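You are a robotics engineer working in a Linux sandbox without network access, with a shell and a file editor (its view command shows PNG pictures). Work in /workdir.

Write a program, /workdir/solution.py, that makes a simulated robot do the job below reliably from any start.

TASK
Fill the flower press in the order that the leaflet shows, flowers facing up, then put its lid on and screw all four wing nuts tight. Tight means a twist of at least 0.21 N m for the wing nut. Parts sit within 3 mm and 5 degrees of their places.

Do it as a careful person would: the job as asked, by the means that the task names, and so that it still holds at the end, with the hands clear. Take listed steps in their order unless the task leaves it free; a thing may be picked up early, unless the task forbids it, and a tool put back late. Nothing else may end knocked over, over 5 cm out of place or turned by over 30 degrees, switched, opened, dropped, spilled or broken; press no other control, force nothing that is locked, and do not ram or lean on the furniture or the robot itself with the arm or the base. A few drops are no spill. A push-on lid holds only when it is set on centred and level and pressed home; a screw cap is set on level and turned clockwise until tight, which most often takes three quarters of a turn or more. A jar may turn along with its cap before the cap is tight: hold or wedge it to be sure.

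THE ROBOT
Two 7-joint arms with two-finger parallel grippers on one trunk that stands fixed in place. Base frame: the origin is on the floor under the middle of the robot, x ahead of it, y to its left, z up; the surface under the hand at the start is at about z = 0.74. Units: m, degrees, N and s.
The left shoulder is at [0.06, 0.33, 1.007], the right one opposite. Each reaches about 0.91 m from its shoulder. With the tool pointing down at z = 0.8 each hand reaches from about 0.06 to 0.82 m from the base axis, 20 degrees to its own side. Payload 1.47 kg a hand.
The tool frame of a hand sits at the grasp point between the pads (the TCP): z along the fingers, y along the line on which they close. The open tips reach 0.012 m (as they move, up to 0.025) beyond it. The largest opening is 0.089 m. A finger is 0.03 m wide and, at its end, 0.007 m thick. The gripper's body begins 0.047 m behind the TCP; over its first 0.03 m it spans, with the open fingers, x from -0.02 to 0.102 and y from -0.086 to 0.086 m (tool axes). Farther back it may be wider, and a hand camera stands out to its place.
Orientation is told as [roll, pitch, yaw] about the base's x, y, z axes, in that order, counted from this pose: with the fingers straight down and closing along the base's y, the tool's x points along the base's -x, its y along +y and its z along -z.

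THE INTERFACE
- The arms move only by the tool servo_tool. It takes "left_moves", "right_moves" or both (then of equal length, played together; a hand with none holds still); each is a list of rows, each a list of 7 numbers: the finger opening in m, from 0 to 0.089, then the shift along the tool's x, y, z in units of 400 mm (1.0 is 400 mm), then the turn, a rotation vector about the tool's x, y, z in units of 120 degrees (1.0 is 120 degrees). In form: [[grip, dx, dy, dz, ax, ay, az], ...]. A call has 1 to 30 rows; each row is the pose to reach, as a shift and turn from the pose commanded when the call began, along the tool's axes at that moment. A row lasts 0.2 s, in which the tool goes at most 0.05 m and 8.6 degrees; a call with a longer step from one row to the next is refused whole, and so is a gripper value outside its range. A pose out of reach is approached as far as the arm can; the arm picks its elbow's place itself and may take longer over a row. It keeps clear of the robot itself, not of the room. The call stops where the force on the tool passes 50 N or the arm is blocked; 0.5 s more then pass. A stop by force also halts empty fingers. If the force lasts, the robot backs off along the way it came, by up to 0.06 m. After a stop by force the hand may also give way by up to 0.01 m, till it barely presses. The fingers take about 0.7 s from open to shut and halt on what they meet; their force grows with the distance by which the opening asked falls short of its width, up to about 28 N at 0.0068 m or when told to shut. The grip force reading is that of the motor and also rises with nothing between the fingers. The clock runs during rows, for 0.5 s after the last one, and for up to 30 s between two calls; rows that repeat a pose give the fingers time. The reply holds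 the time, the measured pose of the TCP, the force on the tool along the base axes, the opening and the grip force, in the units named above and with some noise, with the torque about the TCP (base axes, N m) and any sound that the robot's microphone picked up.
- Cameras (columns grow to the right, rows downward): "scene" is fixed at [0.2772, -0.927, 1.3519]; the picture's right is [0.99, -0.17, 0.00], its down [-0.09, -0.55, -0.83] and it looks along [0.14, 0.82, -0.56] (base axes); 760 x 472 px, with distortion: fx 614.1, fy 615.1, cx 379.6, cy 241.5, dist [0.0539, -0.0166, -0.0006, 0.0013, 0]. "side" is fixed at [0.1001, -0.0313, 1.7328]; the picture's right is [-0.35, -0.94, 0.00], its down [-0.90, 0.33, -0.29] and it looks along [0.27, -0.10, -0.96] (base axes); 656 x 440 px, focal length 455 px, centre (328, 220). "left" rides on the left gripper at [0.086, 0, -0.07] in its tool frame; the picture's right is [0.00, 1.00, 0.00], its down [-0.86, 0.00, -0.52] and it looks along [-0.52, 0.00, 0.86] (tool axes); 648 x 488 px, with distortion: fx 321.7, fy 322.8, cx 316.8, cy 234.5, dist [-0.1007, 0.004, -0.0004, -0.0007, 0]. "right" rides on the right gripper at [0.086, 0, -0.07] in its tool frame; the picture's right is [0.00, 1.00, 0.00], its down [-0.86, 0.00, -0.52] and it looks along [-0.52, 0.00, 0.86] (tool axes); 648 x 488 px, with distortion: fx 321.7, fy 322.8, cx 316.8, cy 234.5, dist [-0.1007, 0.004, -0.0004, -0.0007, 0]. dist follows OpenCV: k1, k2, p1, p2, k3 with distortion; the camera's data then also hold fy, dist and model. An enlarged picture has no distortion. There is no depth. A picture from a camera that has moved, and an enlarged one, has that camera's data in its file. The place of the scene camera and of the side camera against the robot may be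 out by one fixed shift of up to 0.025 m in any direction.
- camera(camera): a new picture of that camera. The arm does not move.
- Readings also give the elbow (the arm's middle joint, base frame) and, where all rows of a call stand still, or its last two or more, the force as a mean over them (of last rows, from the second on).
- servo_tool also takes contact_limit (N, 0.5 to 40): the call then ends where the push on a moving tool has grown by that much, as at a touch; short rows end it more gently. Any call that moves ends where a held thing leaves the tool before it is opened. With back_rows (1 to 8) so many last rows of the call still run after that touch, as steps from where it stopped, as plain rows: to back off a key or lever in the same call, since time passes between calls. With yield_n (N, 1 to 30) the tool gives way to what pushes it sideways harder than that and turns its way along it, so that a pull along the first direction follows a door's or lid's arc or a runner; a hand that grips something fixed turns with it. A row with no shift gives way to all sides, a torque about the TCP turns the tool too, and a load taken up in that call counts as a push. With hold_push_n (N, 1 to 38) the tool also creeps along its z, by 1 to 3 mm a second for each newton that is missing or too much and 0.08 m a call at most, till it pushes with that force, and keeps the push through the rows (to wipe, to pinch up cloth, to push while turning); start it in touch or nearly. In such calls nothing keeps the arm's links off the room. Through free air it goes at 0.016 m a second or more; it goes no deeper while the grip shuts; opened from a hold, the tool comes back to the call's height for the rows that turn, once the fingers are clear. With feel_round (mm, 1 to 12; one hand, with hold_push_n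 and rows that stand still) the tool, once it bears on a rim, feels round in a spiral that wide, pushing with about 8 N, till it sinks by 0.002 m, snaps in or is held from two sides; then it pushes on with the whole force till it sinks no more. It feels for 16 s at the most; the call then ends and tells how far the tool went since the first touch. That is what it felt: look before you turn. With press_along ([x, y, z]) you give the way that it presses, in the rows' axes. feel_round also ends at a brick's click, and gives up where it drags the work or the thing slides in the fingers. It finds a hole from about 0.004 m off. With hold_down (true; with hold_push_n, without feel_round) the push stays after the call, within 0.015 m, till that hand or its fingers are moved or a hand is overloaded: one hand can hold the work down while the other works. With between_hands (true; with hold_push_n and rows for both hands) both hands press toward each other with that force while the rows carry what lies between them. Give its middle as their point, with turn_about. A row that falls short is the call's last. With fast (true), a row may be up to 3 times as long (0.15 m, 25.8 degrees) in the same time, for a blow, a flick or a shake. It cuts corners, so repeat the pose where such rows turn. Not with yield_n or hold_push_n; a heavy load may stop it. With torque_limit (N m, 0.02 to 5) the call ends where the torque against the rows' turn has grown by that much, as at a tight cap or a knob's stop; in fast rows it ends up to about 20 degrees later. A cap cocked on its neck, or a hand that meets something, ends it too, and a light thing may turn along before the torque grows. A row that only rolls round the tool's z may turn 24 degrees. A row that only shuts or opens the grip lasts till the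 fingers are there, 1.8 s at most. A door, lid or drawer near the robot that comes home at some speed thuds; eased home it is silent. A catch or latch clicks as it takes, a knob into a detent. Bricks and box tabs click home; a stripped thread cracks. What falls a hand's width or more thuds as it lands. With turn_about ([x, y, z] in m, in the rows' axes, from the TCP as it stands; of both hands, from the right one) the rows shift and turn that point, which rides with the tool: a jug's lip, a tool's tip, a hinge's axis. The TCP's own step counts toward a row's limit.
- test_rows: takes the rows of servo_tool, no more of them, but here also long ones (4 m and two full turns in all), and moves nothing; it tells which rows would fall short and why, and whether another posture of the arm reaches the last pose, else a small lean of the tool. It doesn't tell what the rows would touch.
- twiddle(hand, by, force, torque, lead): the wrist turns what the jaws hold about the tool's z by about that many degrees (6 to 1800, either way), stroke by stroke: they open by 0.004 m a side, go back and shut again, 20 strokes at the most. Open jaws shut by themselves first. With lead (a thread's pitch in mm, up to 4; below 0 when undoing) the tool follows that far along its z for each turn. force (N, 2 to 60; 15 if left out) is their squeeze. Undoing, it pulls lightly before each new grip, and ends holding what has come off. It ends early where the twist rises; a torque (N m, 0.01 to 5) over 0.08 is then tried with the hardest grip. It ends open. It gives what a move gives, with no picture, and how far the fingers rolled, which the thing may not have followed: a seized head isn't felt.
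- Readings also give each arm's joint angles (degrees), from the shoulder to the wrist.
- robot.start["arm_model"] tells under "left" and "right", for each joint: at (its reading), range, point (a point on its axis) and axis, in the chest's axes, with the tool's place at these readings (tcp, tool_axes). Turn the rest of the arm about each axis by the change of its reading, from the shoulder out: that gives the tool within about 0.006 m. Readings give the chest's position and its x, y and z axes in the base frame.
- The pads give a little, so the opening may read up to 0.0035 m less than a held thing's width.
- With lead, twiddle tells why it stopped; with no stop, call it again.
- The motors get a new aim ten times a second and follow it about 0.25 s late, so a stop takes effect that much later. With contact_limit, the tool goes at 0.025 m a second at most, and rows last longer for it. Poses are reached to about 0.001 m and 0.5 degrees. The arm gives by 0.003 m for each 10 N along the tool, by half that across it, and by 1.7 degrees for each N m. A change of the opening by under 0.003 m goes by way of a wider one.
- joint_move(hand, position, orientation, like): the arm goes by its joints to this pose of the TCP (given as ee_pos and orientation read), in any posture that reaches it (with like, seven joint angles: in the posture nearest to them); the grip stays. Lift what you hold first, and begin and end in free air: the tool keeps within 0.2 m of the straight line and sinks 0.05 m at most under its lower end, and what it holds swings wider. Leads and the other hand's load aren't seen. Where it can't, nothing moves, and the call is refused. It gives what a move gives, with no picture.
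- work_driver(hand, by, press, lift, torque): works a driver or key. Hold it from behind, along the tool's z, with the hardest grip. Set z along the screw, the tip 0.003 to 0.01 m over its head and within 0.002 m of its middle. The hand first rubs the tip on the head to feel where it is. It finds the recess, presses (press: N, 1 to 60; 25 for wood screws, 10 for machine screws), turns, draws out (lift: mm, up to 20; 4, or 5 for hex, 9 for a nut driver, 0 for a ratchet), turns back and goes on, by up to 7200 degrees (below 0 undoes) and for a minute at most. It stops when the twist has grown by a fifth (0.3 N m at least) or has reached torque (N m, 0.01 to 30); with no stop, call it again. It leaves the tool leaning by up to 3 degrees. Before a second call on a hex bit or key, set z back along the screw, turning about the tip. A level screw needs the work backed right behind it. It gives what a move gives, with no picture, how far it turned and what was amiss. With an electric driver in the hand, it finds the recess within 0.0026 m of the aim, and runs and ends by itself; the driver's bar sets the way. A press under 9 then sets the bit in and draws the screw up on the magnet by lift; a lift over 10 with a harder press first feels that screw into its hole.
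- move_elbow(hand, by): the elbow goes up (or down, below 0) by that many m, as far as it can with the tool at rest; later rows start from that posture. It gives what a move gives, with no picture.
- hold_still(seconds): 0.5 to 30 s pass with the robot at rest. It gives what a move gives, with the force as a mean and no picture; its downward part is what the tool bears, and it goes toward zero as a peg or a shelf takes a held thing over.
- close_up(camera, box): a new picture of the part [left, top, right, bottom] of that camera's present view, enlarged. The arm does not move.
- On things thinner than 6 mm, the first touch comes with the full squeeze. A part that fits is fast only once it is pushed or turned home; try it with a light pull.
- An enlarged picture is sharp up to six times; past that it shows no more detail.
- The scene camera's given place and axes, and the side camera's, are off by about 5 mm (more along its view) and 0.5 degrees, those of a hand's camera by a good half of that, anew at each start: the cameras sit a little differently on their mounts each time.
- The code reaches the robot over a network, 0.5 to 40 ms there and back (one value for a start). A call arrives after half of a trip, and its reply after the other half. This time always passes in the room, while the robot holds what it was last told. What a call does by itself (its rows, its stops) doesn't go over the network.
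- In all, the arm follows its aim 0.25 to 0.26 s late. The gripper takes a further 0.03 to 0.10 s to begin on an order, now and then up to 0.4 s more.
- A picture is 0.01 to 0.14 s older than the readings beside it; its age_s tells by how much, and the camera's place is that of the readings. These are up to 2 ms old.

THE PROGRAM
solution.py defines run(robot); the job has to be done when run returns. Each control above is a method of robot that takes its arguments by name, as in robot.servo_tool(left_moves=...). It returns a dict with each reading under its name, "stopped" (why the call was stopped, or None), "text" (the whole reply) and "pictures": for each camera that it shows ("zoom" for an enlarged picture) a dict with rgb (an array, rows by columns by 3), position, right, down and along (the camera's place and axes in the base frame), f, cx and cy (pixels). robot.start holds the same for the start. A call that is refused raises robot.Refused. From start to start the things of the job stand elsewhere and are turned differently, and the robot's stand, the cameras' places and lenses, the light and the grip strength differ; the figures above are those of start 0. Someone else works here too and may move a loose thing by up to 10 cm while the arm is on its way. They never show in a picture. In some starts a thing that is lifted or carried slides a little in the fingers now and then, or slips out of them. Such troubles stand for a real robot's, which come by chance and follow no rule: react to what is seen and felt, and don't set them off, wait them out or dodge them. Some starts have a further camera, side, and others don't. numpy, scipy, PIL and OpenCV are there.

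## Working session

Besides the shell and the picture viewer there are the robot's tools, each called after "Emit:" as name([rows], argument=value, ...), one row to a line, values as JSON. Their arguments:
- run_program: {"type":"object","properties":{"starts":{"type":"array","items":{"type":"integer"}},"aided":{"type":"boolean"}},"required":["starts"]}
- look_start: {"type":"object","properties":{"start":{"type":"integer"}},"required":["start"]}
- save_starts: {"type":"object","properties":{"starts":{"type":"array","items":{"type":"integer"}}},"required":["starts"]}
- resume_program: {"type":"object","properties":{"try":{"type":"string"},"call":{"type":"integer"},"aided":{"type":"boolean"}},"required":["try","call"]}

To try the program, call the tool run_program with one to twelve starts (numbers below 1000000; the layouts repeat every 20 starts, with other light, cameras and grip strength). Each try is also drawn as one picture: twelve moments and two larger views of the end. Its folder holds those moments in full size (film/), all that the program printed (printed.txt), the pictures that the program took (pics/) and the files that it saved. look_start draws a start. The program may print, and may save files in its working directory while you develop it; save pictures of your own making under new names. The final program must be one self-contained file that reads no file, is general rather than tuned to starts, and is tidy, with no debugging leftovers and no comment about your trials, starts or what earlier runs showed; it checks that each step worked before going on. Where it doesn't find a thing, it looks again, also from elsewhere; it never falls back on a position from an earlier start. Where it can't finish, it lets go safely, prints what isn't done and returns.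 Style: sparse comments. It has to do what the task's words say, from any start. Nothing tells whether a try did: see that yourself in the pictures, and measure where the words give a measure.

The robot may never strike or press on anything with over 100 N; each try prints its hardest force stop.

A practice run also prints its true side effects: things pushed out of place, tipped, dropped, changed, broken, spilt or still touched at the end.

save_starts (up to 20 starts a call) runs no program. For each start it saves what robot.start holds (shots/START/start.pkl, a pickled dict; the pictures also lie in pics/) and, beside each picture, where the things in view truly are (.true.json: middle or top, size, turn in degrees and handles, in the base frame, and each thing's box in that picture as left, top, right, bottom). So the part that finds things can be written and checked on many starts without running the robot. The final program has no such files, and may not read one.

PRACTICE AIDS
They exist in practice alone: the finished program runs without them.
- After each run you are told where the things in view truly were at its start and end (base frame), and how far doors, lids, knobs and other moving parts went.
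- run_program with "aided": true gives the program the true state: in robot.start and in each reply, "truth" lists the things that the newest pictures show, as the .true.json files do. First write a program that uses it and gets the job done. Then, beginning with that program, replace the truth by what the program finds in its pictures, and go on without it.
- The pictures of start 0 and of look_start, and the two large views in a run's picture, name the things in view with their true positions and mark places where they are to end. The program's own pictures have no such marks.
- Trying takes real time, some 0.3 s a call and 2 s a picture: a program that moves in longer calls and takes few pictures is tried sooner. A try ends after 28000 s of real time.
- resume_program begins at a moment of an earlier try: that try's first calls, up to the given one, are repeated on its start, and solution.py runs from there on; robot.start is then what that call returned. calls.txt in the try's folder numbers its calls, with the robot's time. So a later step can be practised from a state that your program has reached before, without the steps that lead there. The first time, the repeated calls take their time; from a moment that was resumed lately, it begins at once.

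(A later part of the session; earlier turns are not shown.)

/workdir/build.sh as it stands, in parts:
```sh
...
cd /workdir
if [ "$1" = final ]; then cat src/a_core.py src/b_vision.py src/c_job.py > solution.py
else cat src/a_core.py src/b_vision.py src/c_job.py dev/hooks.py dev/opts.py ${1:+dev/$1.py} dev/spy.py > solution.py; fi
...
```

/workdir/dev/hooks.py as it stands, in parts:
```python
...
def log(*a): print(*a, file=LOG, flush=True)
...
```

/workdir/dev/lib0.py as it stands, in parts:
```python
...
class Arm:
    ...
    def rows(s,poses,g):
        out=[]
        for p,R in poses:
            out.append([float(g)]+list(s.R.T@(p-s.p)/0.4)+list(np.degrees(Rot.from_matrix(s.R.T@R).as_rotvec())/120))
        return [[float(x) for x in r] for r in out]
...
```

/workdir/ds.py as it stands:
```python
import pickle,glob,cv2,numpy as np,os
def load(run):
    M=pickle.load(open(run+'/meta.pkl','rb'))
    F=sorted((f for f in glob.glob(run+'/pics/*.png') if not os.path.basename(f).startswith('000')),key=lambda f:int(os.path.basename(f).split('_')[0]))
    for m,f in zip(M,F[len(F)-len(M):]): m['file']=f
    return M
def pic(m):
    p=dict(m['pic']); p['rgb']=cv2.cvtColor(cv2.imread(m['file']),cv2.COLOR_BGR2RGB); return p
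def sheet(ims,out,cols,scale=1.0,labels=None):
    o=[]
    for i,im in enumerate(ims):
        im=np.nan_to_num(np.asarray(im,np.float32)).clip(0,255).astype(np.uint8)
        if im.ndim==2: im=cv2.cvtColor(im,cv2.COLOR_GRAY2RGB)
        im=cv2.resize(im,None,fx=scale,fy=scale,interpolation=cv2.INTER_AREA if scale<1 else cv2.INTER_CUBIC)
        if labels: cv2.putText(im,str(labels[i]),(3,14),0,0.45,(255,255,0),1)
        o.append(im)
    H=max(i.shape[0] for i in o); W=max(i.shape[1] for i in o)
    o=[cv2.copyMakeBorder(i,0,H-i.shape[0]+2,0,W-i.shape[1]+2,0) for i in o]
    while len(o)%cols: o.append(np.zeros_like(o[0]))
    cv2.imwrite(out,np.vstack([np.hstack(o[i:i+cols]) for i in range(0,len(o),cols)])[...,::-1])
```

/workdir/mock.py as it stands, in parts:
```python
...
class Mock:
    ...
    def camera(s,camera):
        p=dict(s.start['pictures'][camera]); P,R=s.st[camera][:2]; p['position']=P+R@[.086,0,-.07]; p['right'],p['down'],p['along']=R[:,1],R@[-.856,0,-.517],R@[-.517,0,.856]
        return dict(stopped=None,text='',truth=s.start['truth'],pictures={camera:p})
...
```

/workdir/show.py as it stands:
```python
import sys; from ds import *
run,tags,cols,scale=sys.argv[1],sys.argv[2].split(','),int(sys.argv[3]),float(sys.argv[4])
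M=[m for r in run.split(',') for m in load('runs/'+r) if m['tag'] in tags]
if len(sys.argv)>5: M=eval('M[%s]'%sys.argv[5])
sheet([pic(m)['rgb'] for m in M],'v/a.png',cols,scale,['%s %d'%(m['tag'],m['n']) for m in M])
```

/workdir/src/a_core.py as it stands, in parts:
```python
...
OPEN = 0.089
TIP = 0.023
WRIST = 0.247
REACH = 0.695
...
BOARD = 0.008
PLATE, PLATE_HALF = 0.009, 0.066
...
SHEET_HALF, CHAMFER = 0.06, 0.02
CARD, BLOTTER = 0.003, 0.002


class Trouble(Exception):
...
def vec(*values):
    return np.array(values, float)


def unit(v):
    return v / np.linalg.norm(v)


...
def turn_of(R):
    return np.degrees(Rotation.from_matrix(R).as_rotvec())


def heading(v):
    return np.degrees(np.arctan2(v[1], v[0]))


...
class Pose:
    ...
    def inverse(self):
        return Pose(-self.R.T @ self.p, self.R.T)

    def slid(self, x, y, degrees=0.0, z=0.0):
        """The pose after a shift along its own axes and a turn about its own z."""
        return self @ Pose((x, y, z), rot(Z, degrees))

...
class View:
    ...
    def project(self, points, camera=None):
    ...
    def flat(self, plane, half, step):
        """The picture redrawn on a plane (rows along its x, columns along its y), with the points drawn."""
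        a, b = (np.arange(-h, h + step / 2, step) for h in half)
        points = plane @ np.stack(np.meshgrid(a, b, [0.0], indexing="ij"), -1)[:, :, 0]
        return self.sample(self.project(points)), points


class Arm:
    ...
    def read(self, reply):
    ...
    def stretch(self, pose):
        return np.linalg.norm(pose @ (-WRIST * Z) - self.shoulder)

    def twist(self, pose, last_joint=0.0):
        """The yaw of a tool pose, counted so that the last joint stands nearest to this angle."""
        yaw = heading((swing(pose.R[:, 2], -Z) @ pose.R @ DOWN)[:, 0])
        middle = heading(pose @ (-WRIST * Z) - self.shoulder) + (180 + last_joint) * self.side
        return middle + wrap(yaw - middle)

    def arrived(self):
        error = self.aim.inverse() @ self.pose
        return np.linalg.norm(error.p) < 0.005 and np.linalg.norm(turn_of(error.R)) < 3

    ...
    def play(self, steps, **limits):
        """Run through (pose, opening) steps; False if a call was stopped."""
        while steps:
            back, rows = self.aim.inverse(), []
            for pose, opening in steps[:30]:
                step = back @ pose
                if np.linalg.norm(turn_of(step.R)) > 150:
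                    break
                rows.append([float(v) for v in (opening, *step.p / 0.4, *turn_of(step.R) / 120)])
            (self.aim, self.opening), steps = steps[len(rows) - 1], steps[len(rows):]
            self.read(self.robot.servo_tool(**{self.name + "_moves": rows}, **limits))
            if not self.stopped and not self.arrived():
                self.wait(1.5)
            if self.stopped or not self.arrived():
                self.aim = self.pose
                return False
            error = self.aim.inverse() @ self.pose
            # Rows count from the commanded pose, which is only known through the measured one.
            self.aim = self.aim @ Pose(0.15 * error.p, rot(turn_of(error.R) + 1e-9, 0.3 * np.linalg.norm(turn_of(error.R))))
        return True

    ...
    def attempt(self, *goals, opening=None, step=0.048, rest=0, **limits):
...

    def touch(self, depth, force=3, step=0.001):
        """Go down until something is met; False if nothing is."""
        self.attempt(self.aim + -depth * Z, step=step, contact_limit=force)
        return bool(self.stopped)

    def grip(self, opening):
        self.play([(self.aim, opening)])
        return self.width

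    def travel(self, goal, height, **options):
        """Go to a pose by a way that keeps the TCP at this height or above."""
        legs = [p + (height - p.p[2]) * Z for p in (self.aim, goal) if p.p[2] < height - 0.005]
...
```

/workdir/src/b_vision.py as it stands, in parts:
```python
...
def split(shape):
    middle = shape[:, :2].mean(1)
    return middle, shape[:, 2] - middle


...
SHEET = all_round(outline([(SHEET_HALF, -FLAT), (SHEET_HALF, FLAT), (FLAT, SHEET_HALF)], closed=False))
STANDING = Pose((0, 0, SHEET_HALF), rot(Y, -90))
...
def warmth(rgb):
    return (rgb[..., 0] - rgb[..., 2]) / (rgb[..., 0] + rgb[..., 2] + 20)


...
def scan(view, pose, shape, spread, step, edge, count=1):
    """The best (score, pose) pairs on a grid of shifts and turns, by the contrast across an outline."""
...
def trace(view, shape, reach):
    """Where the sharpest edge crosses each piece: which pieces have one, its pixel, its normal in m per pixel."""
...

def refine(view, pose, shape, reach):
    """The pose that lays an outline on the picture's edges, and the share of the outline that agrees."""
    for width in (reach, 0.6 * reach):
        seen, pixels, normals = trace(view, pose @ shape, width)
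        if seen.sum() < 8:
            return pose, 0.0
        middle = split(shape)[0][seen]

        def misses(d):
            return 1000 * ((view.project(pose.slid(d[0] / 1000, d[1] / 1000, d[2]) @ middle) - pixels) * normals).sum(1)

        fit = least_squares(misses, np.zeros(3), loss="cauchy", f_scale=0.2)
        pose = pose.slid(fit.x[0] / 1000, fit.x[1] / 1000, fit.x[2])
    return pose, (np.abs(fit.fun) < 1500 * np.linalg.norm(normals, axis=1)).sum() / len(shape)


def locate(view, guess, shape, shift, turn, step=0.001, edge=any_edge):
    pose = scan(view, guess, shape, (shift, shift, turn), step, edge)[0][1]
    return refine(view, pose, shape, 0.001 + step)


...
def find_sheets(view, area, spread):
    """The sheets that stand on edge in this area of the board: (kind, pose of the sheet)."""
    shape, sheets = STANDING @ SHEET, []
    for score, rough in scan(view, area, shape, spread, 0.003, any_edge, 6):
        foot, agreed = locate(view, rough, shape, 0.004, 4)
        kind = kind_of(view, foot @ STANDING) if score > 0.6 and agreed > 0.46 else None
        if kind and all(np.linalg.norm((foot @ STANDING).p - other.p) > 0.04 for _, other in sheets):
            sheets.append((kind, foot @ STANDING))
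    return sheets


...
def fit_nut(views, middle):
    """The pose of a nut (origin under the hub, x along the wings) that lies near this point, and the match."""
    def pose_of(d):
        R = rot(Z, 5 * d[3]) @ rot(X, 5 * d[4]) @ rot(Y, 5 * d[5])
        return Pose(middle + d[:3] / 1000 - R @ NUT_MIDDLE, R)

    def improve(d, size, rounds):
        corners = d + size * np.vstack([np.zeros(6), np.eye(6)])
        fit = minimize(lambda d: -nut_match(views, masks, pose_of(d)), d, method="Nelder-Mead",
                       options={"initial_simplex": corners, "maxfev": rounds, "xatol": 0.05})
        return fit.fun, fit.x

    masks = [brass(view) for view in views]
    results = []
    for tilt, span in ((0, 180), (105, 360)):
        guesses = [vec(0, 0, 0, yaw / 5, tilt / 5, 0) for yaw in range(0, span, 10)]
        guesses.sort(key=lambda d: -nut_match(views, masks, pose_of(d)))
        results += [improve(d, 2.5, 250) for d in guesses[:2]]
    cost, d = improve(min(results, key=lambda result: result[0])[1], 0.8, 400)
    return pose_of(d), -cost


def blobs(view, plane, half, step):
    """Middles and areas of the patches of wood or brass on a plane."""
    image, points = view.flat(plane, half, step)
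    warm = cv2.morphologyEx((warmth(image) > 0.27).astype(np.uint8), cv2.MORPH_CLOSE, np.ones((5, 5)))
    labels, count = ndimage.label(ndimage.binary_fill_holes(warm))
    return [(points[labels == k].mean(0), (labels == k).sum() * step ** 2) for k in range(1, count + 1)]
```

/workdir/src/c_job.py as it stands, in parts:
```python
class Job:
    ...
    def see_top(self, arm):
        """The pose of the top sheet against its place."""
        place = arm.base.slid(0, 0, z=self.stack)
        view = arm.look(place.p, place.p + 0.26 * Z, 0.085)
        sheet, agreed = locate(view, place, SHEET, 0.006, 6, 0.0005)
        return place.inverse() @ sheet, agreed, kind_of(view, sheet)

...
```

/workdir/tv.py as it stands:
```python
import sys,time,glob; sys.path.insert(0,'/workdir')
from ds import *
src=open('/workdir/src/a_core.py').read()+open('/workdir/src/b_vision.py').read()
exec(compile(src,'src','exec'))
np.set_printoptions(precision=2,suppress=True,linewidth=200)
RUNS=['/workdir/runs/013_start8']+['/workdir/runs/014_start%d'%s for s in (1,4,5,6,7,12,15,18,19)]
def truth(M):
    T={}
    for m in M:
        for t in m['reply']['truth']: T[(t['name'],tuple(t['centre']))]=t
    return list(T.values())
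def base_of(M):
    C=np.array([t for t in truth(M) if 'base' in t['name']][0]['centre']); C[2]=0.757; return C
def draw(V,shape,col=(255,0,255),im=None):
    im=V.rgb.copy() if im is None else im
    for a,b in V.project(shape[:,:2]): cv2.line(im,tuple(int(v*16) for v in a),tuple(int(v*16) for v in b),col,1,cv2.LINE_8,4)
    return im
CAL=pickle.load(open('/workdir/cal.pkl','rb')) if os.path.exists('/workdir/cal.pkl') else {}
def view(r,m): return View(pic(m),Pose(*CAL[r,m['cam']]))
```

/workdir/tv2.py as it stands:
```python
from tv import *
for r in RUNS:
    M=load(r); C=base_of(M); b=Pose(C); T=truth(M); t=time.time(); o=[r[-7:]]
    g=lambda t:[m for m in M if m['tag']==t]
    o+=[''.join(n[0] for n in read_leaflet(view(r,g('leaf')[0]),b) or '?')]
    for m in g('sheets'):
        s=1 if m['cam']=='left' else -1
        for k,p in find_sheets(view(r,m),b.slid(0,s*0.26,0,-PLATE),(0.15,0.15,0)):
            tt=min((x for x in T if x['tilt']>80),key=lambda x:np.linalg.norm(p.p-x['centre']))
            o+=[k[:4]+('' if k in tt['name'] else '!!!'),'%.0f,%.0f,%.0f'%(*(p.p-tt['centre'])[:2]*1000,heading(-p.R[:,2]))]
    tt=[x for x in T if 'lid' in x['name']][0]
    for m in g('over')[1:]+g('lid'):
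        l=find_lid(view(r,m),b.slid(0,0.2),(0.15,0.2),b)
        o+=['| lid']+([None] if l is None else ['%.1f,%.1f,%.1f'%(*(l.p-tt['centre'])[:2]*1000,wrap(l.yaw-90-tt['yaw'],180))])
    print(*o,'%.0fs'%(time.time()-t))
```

View /workdir/v/a.png

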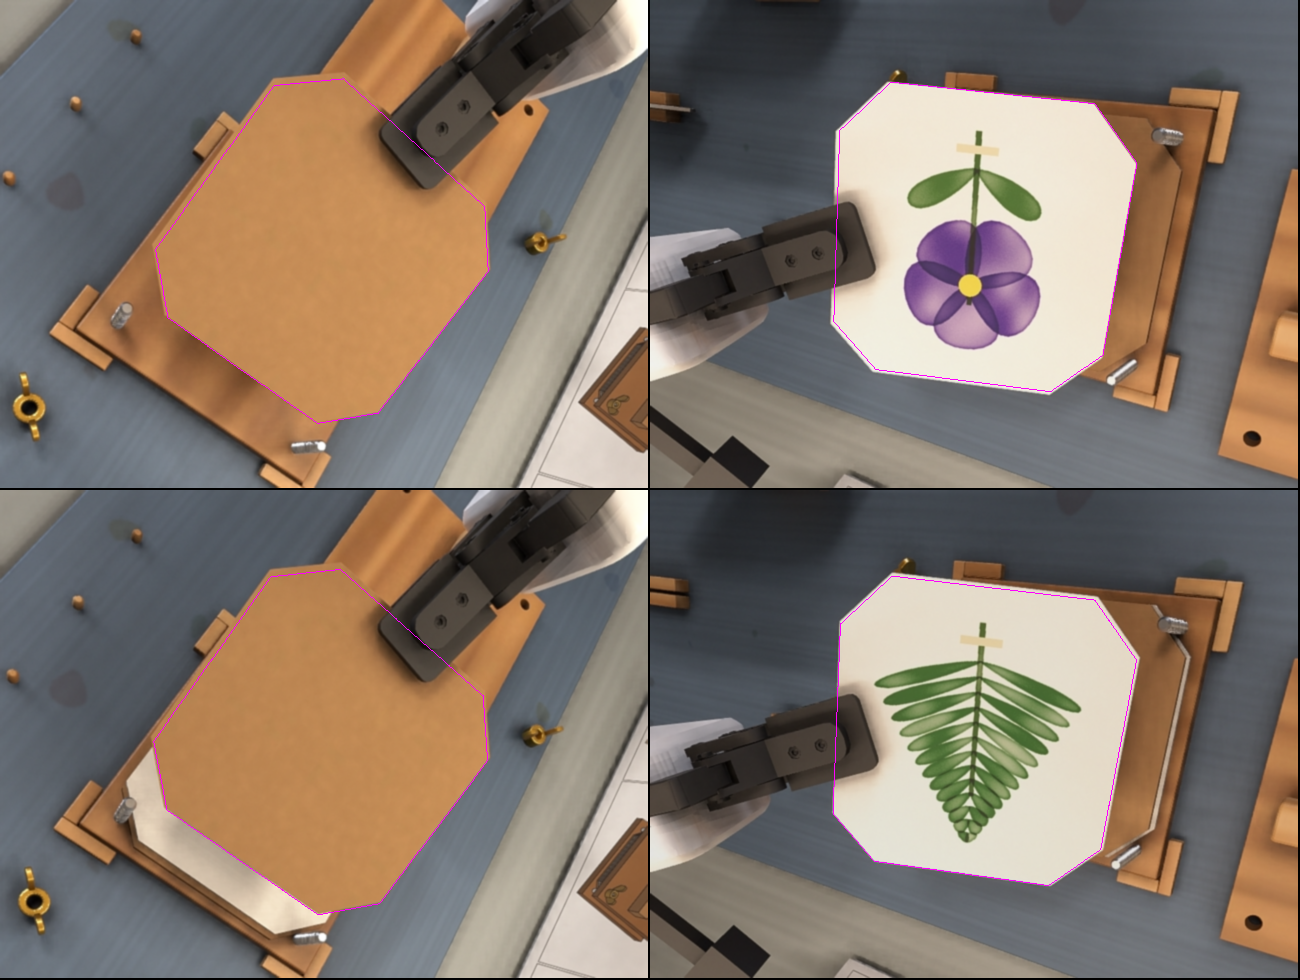

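```bash
cd /workdir
python3 - <<'E'
s=open('src/a_core.py').read()
s=s.replace('''            back, rows = self.aim.inverse(), []
            for pose, opening in steps[:30]:
                step = back @ pose
                if np.linalg.norm(turn_of(step.R)) > 150:
                    break
                rows.append([float(v) for v in (opening, *step.p / 0.4, *turn_of(step.R) / 120)])
''','''            back, rows, last = self.aim.inverse(), [], np.zeros(3)
            for pose, opening in steps[:30]:
                step = back @ pose
                turn = turn_of(step.R)
                if np.linalg.norm(turn - last) > 90:
                    turn -= 360 * unit(turn)
                rows.append([float(v) for v in (opening, *step.p / 0.4, *turn / 120)])
                last = turn
''')
s=s.replace('''    def arrived(self):''','''    def reaches(self, pose):
        wrist = pose @ (-WRIST * Z) - self.shoulder
        last_joint = self.twist(pose) - heading(wrist) - 180 * self.side
        return self.stretch(pose) < REACH and np.hypot(*wrist[:2]) > 0.19 and abs(last_joint) < 165

    def arrived(self):''')
a=s.index('    def touch'); b=s.index('    def grip')
s=s[:a]+'''    def touch(self, depth, force=3, step=0.001):
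        """Go down until something is met; False if nothing is."""
        self.attempt(self.aim + -depth * Z, step=step, contact_limit=force)
        return bool(self.stopped)

    def press(self, force, steps=None, **limits):
        """Push lightly along the tool, standing still or through these steps."""
        self.play(steps or [(self.aim, self.opening)] * 6, hold_push_n=force, **limits)
        self.aim = self.pose

'''+s[b:]
s=s.replace("TIP = 0.023\n","TIP, FINGER = 0.023, 0.0067\n").replace("CARD, BLOTTER = 0.003, 0.002\n","CARD, BLOTTER = 0.003, 0.002\nPITCH = 0.001\n")
open('src/a_core.py','w').write(s)

s=open('src/b_vision.py').read()
a=s.index('def refine'); b=s.index('def locate')
s=s[:a]+'''def refine(view, pose, shape, reach):
    """The pose that lays an outline, slightly grown or shrunk, on the picture's edges; the share that agrees."""
    for width in (reach, 0.6 * reach):
        seen, pixels, normals = trace(view, pose @ shape, width)
        if seen.sum() < 8:
            return pose, 0.0
        middle, outward = split(shape[seen])

        def misses(d):
            points = pose.slid(d[0] / 1000, d[1] / 1000, d[2]) @ (middle + outward * d[3] / 1000)
            return np.append(1000 * ((view.project(points) - pixels) * normals).sum(1), 0.3 * d[3])

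        fit = least_squares(misses, least_squares(misses, np.zeros(4), loss="soft_l1", f_scale=0.3).x,
                            loss="cauchy", f_scale=0.2)
        pose = pose.slid(fit.x[0] / 1000, fit.x[1] / 1000, fit.x[2])
    return pose, (np.abs(fit.fun[:-1]) < 1500 * np.linalg.norm(normals, axis=1)).sum() / len(shape)


'''+s[b:]
s=s.replace('''            sheets.append((kind, foot @ STANDING))''','''            sheets.append((kind, (foot @ STANDING).slid(0, 0, z=-0.0015 if kind == "card" else 0)))''')
s=s.replace('''        guesses = [vec(0, 0, 0, yaw / 5, tilt / 5, 0) for yaw in range(0, span, 10)]''','''        guesses = [vec(0, 0, z, yaw / 5, tilt / 5, 0) for yaw in range(0, span, 10) for z in (-4, 4)]''')
a=s.index('def blobs')
s=s[:a]+'''def blobs(view, plane, half, step=0.001):
    """The patches of wood or brass on a plane, each as the points that it covers."""
    image, points = view.flat(plane, half, step)
    warm = cv2.morphologyEx((warmth(image) > 0.27).astype(np.uint8), cv2.MORPH_CLOSE, np.ones((4, 4)))
    labels, _ = ndimage.label(ndimage.binary_fill_holes(warm), np.ones((3, 3)))
    return [points[box][labels[box] == k + 1] for k, box in enumerate(ndimage.find_objects(labels))]
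'''
open('src/b_vision.py','w').write(s)
E
python3 tv2.py | sed 's/pans //;s/fern //;s/mari //;s/card /C/g'
```

```text
_start8 pfm 1,0,-0 0,-0,-0 0,0,-0 C2,0,0 C1,0,-1 C-1,0,-0 | lid 0.6,-1.4,-0.2 | lid -0.3,0.2,-0.1 4s
_start1 pfm -1,0,-0 -1,-0,-0 -1,-0,-0 C1,0,-1 C-6,-139,0 C1,-0,-1 C1,1,-1 | lid 1.2,0.1,-0.0 | lid -0.6,0.3,0.0 4s
_start4 pfm 1,0,-0 0,-1,0 -0,-0,0 C2,0,1 C0,1,-1 C0,1,-0 | lid 1.3,0.6,-0.0 | lid -0.4,0.1,-0.0 6s
_start5 pfm 0,-0,-0 0,0,-0 -0,-1,-0 C2,-1,0 C1,-0,-2 C-0,-1,0 | lid -0.6,-1.9,0.3 | lid -0.5,-0.4,0.3 5s
_start6 pfm 0,-1,-0 -0,-1,-0 1,-0,0 C0,-1,-1 C2,0,-0 C-0,-1,-0 | lid 0.7,-0.9,-0.5 | lid -0.6,-0.7,-0.5 5s
_start7 pfm 0,-1,-0 1,0,0 0,-0,0 C2,-0,0 C2,-0,1 C2,-1,-0 | lid -0.5,-0.9,-0.3 | lid -0.3,-0.2,-0.2 5s
start12 pfm -1,-0,0 0,-0,0 0,1,0 C2,1,1 C1,1,0 C2,1,0 | lid 1.4,-0.2,0.1 | lid -0.3,0.6,0.2 6s
start15 pfm 1,-0,-0 1,0,0 0,0,0 C1,-0,-1 C-0,-1,0 C-0,-1,0 C-2,-147,0 | lid 1.2,-1.5,0.1 | lid -0.1,-0.2,0.2 6s
start18 pfm -1,-0,-0 -1,0,0 -1,0,0 C2,0,-0 C2,1,-0 C2,-0,-0 | lid 0.6,0.4,-0.3 | lid -0.3,0.2,-0.3 6s
start19 pfm -0,-1,0 -0,0,0 -0,-0,0 C2,2,0 C1,2,-1 C-0,2,-1 | lid 1.6,-0.2,-0.4 | lid -0.4,0.8,-0.3 6s
```

```bash
cd /workdir && sed -i 's/sheets.append((kind, (foot @ STANDING).slid(0, 0, z=-0.0015 if kind == "card" else 0)))/sheets.append((kind, foot @ STANDING))/' src/b_vision.py && cat > tdbg.py <<'E'
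from tv import *
good=[];bad=[]
for r in RUNS:
    M=load(r); C=base_of(M); b=Pose(C); T=truth(M)
    for m in [m for m in M if m['tag']=='sheets']:
        V=view(r,m); s=1 if m['cam']=='left' else -1
        shape=STANDING@SHEET
        for sc,p in scan(V,b.slid(0,s*0.26,0,-PLATE),shape,(0.15,0.15,0),0.003,any_edge,6):
            f,a=locate(V,p,shape,0.004,4)
            d=min(np.linalg.norm((f@STANDING).p-x['centre']) for x in T if x['tilt']>80)
            face=V.flat(f@STANDING,(.045,.045),.001)[0]
            g=cv2.GaussianBlur(np.log(np.nan_to_num(face[...,0])+10),(0,0),1); rough=np.percentile(np.hypot(*np.gradient(g[25:])),90)
            (good if d<.008 else bad).append((round(sc,2),round(a,2),m['cam'][0],round(float(rough),3)))
f=lambda L:' '.join('%.2f/%.2f%s%.3f'%x for x in L)
print(f(sorted(good,key=lambda x:x[1])[:16])); print(f(sorted([b for b in bad if b[0]>.58],key=lambda x:-x[1])))
E
python3 tdbg.py
```

```text
0.66/0.52l0.005 0.69/0.55l0.005 0.74/0.57l0.012 0.73/0.57l0.005 0.72/0.57l0.006 0.65/0.59l0.031 0.77/0.61l0.012 0.79/0.64l0.006 0.72/0.64l0.005 0.77/0.66l0.007 0.70/0.66l0.010 0.71/0.66l0.054 0.72/0.66l0.013 0.79/0.68l0.013 0.78/0.68l0.006 0.70/0.68l0.008
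0.63/0.55l0.046 0.59/0.48r0.114 0.72/0.48l0.060 0.72/0.45l0.050 0.64/0.39l0.039 0.59/0.39l0.065 0.71/0.39l0.056 0.60/0.39r0.061 0.70/0.39l0.049 0.69/0.34l0.050 0.69/0.32l0.054 0.62/0.32r0.053
```

```bash
cd /workdir && sed -i 's/f,a=locate(V,p,shape,0.004,4)/f,a=locate(V,p,shape[shape[:,0,2]>0.035],0.004,4)/; s/(good if d<.008 else bad).append((round(sc,2),round(a,2),m\[.cam.\]\[0\],round(float(rough),3)))/tt=min((x for x in T if x["tilt"]>80),key=lambda x:np.linalg.norm((f@STANDING).p-x["centre"])); (good if d<.008 else bad).append((round(sc,2),round(a,2),m["cam"][0],float(f.p[0]-tt["centre"][0])*1000))/; s/%s%.3f/%s%.1f/' tdbg.py; echo "
for c in 'lr': print(c,np.mean([g[3] for g in good if g[2]==c]),np.std([g[3] for g in good if g[2]==c]))" >> tdbg.py; python3 tdbg.py
```

```text
0.73/0.52l-1.9 0.73/0.85l-0.0 0.70/0.89l-0.9 0.73/0.89r-0.3 0.71/0.89l-1.1 0.77/0.89r0.1 0.72/0.89l0.7 0.70/0.89l-1.6 0.74/0.89r1.0 0.79/0.89l0.7 0.77/0.93l1.1 0.70/0.93l-0.7 0.65/0.93l1.0 0.78/0.93l0.4 0.76/0.93r0.8 0.78/0.93l-1.6
0.59/0.59r22.4 0.62/0.52r108.8 0.63/0.48l-6.1 0.60/0.48r13.1 0.69/0.44l-8.2 0.59/0.44l-22.5 0.72/0.41l-6.9 0.69/0.37l-8.9 0.72/0.37l-8.9 0.64/0.37l-18.4 0.70/0.37l1.1 0.71/0.33l3.4 0.69/0.00l-111.9
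l 0.13222444152216054 0.820177775706633
r 0.05922855431202042 0.5948939785129999
```

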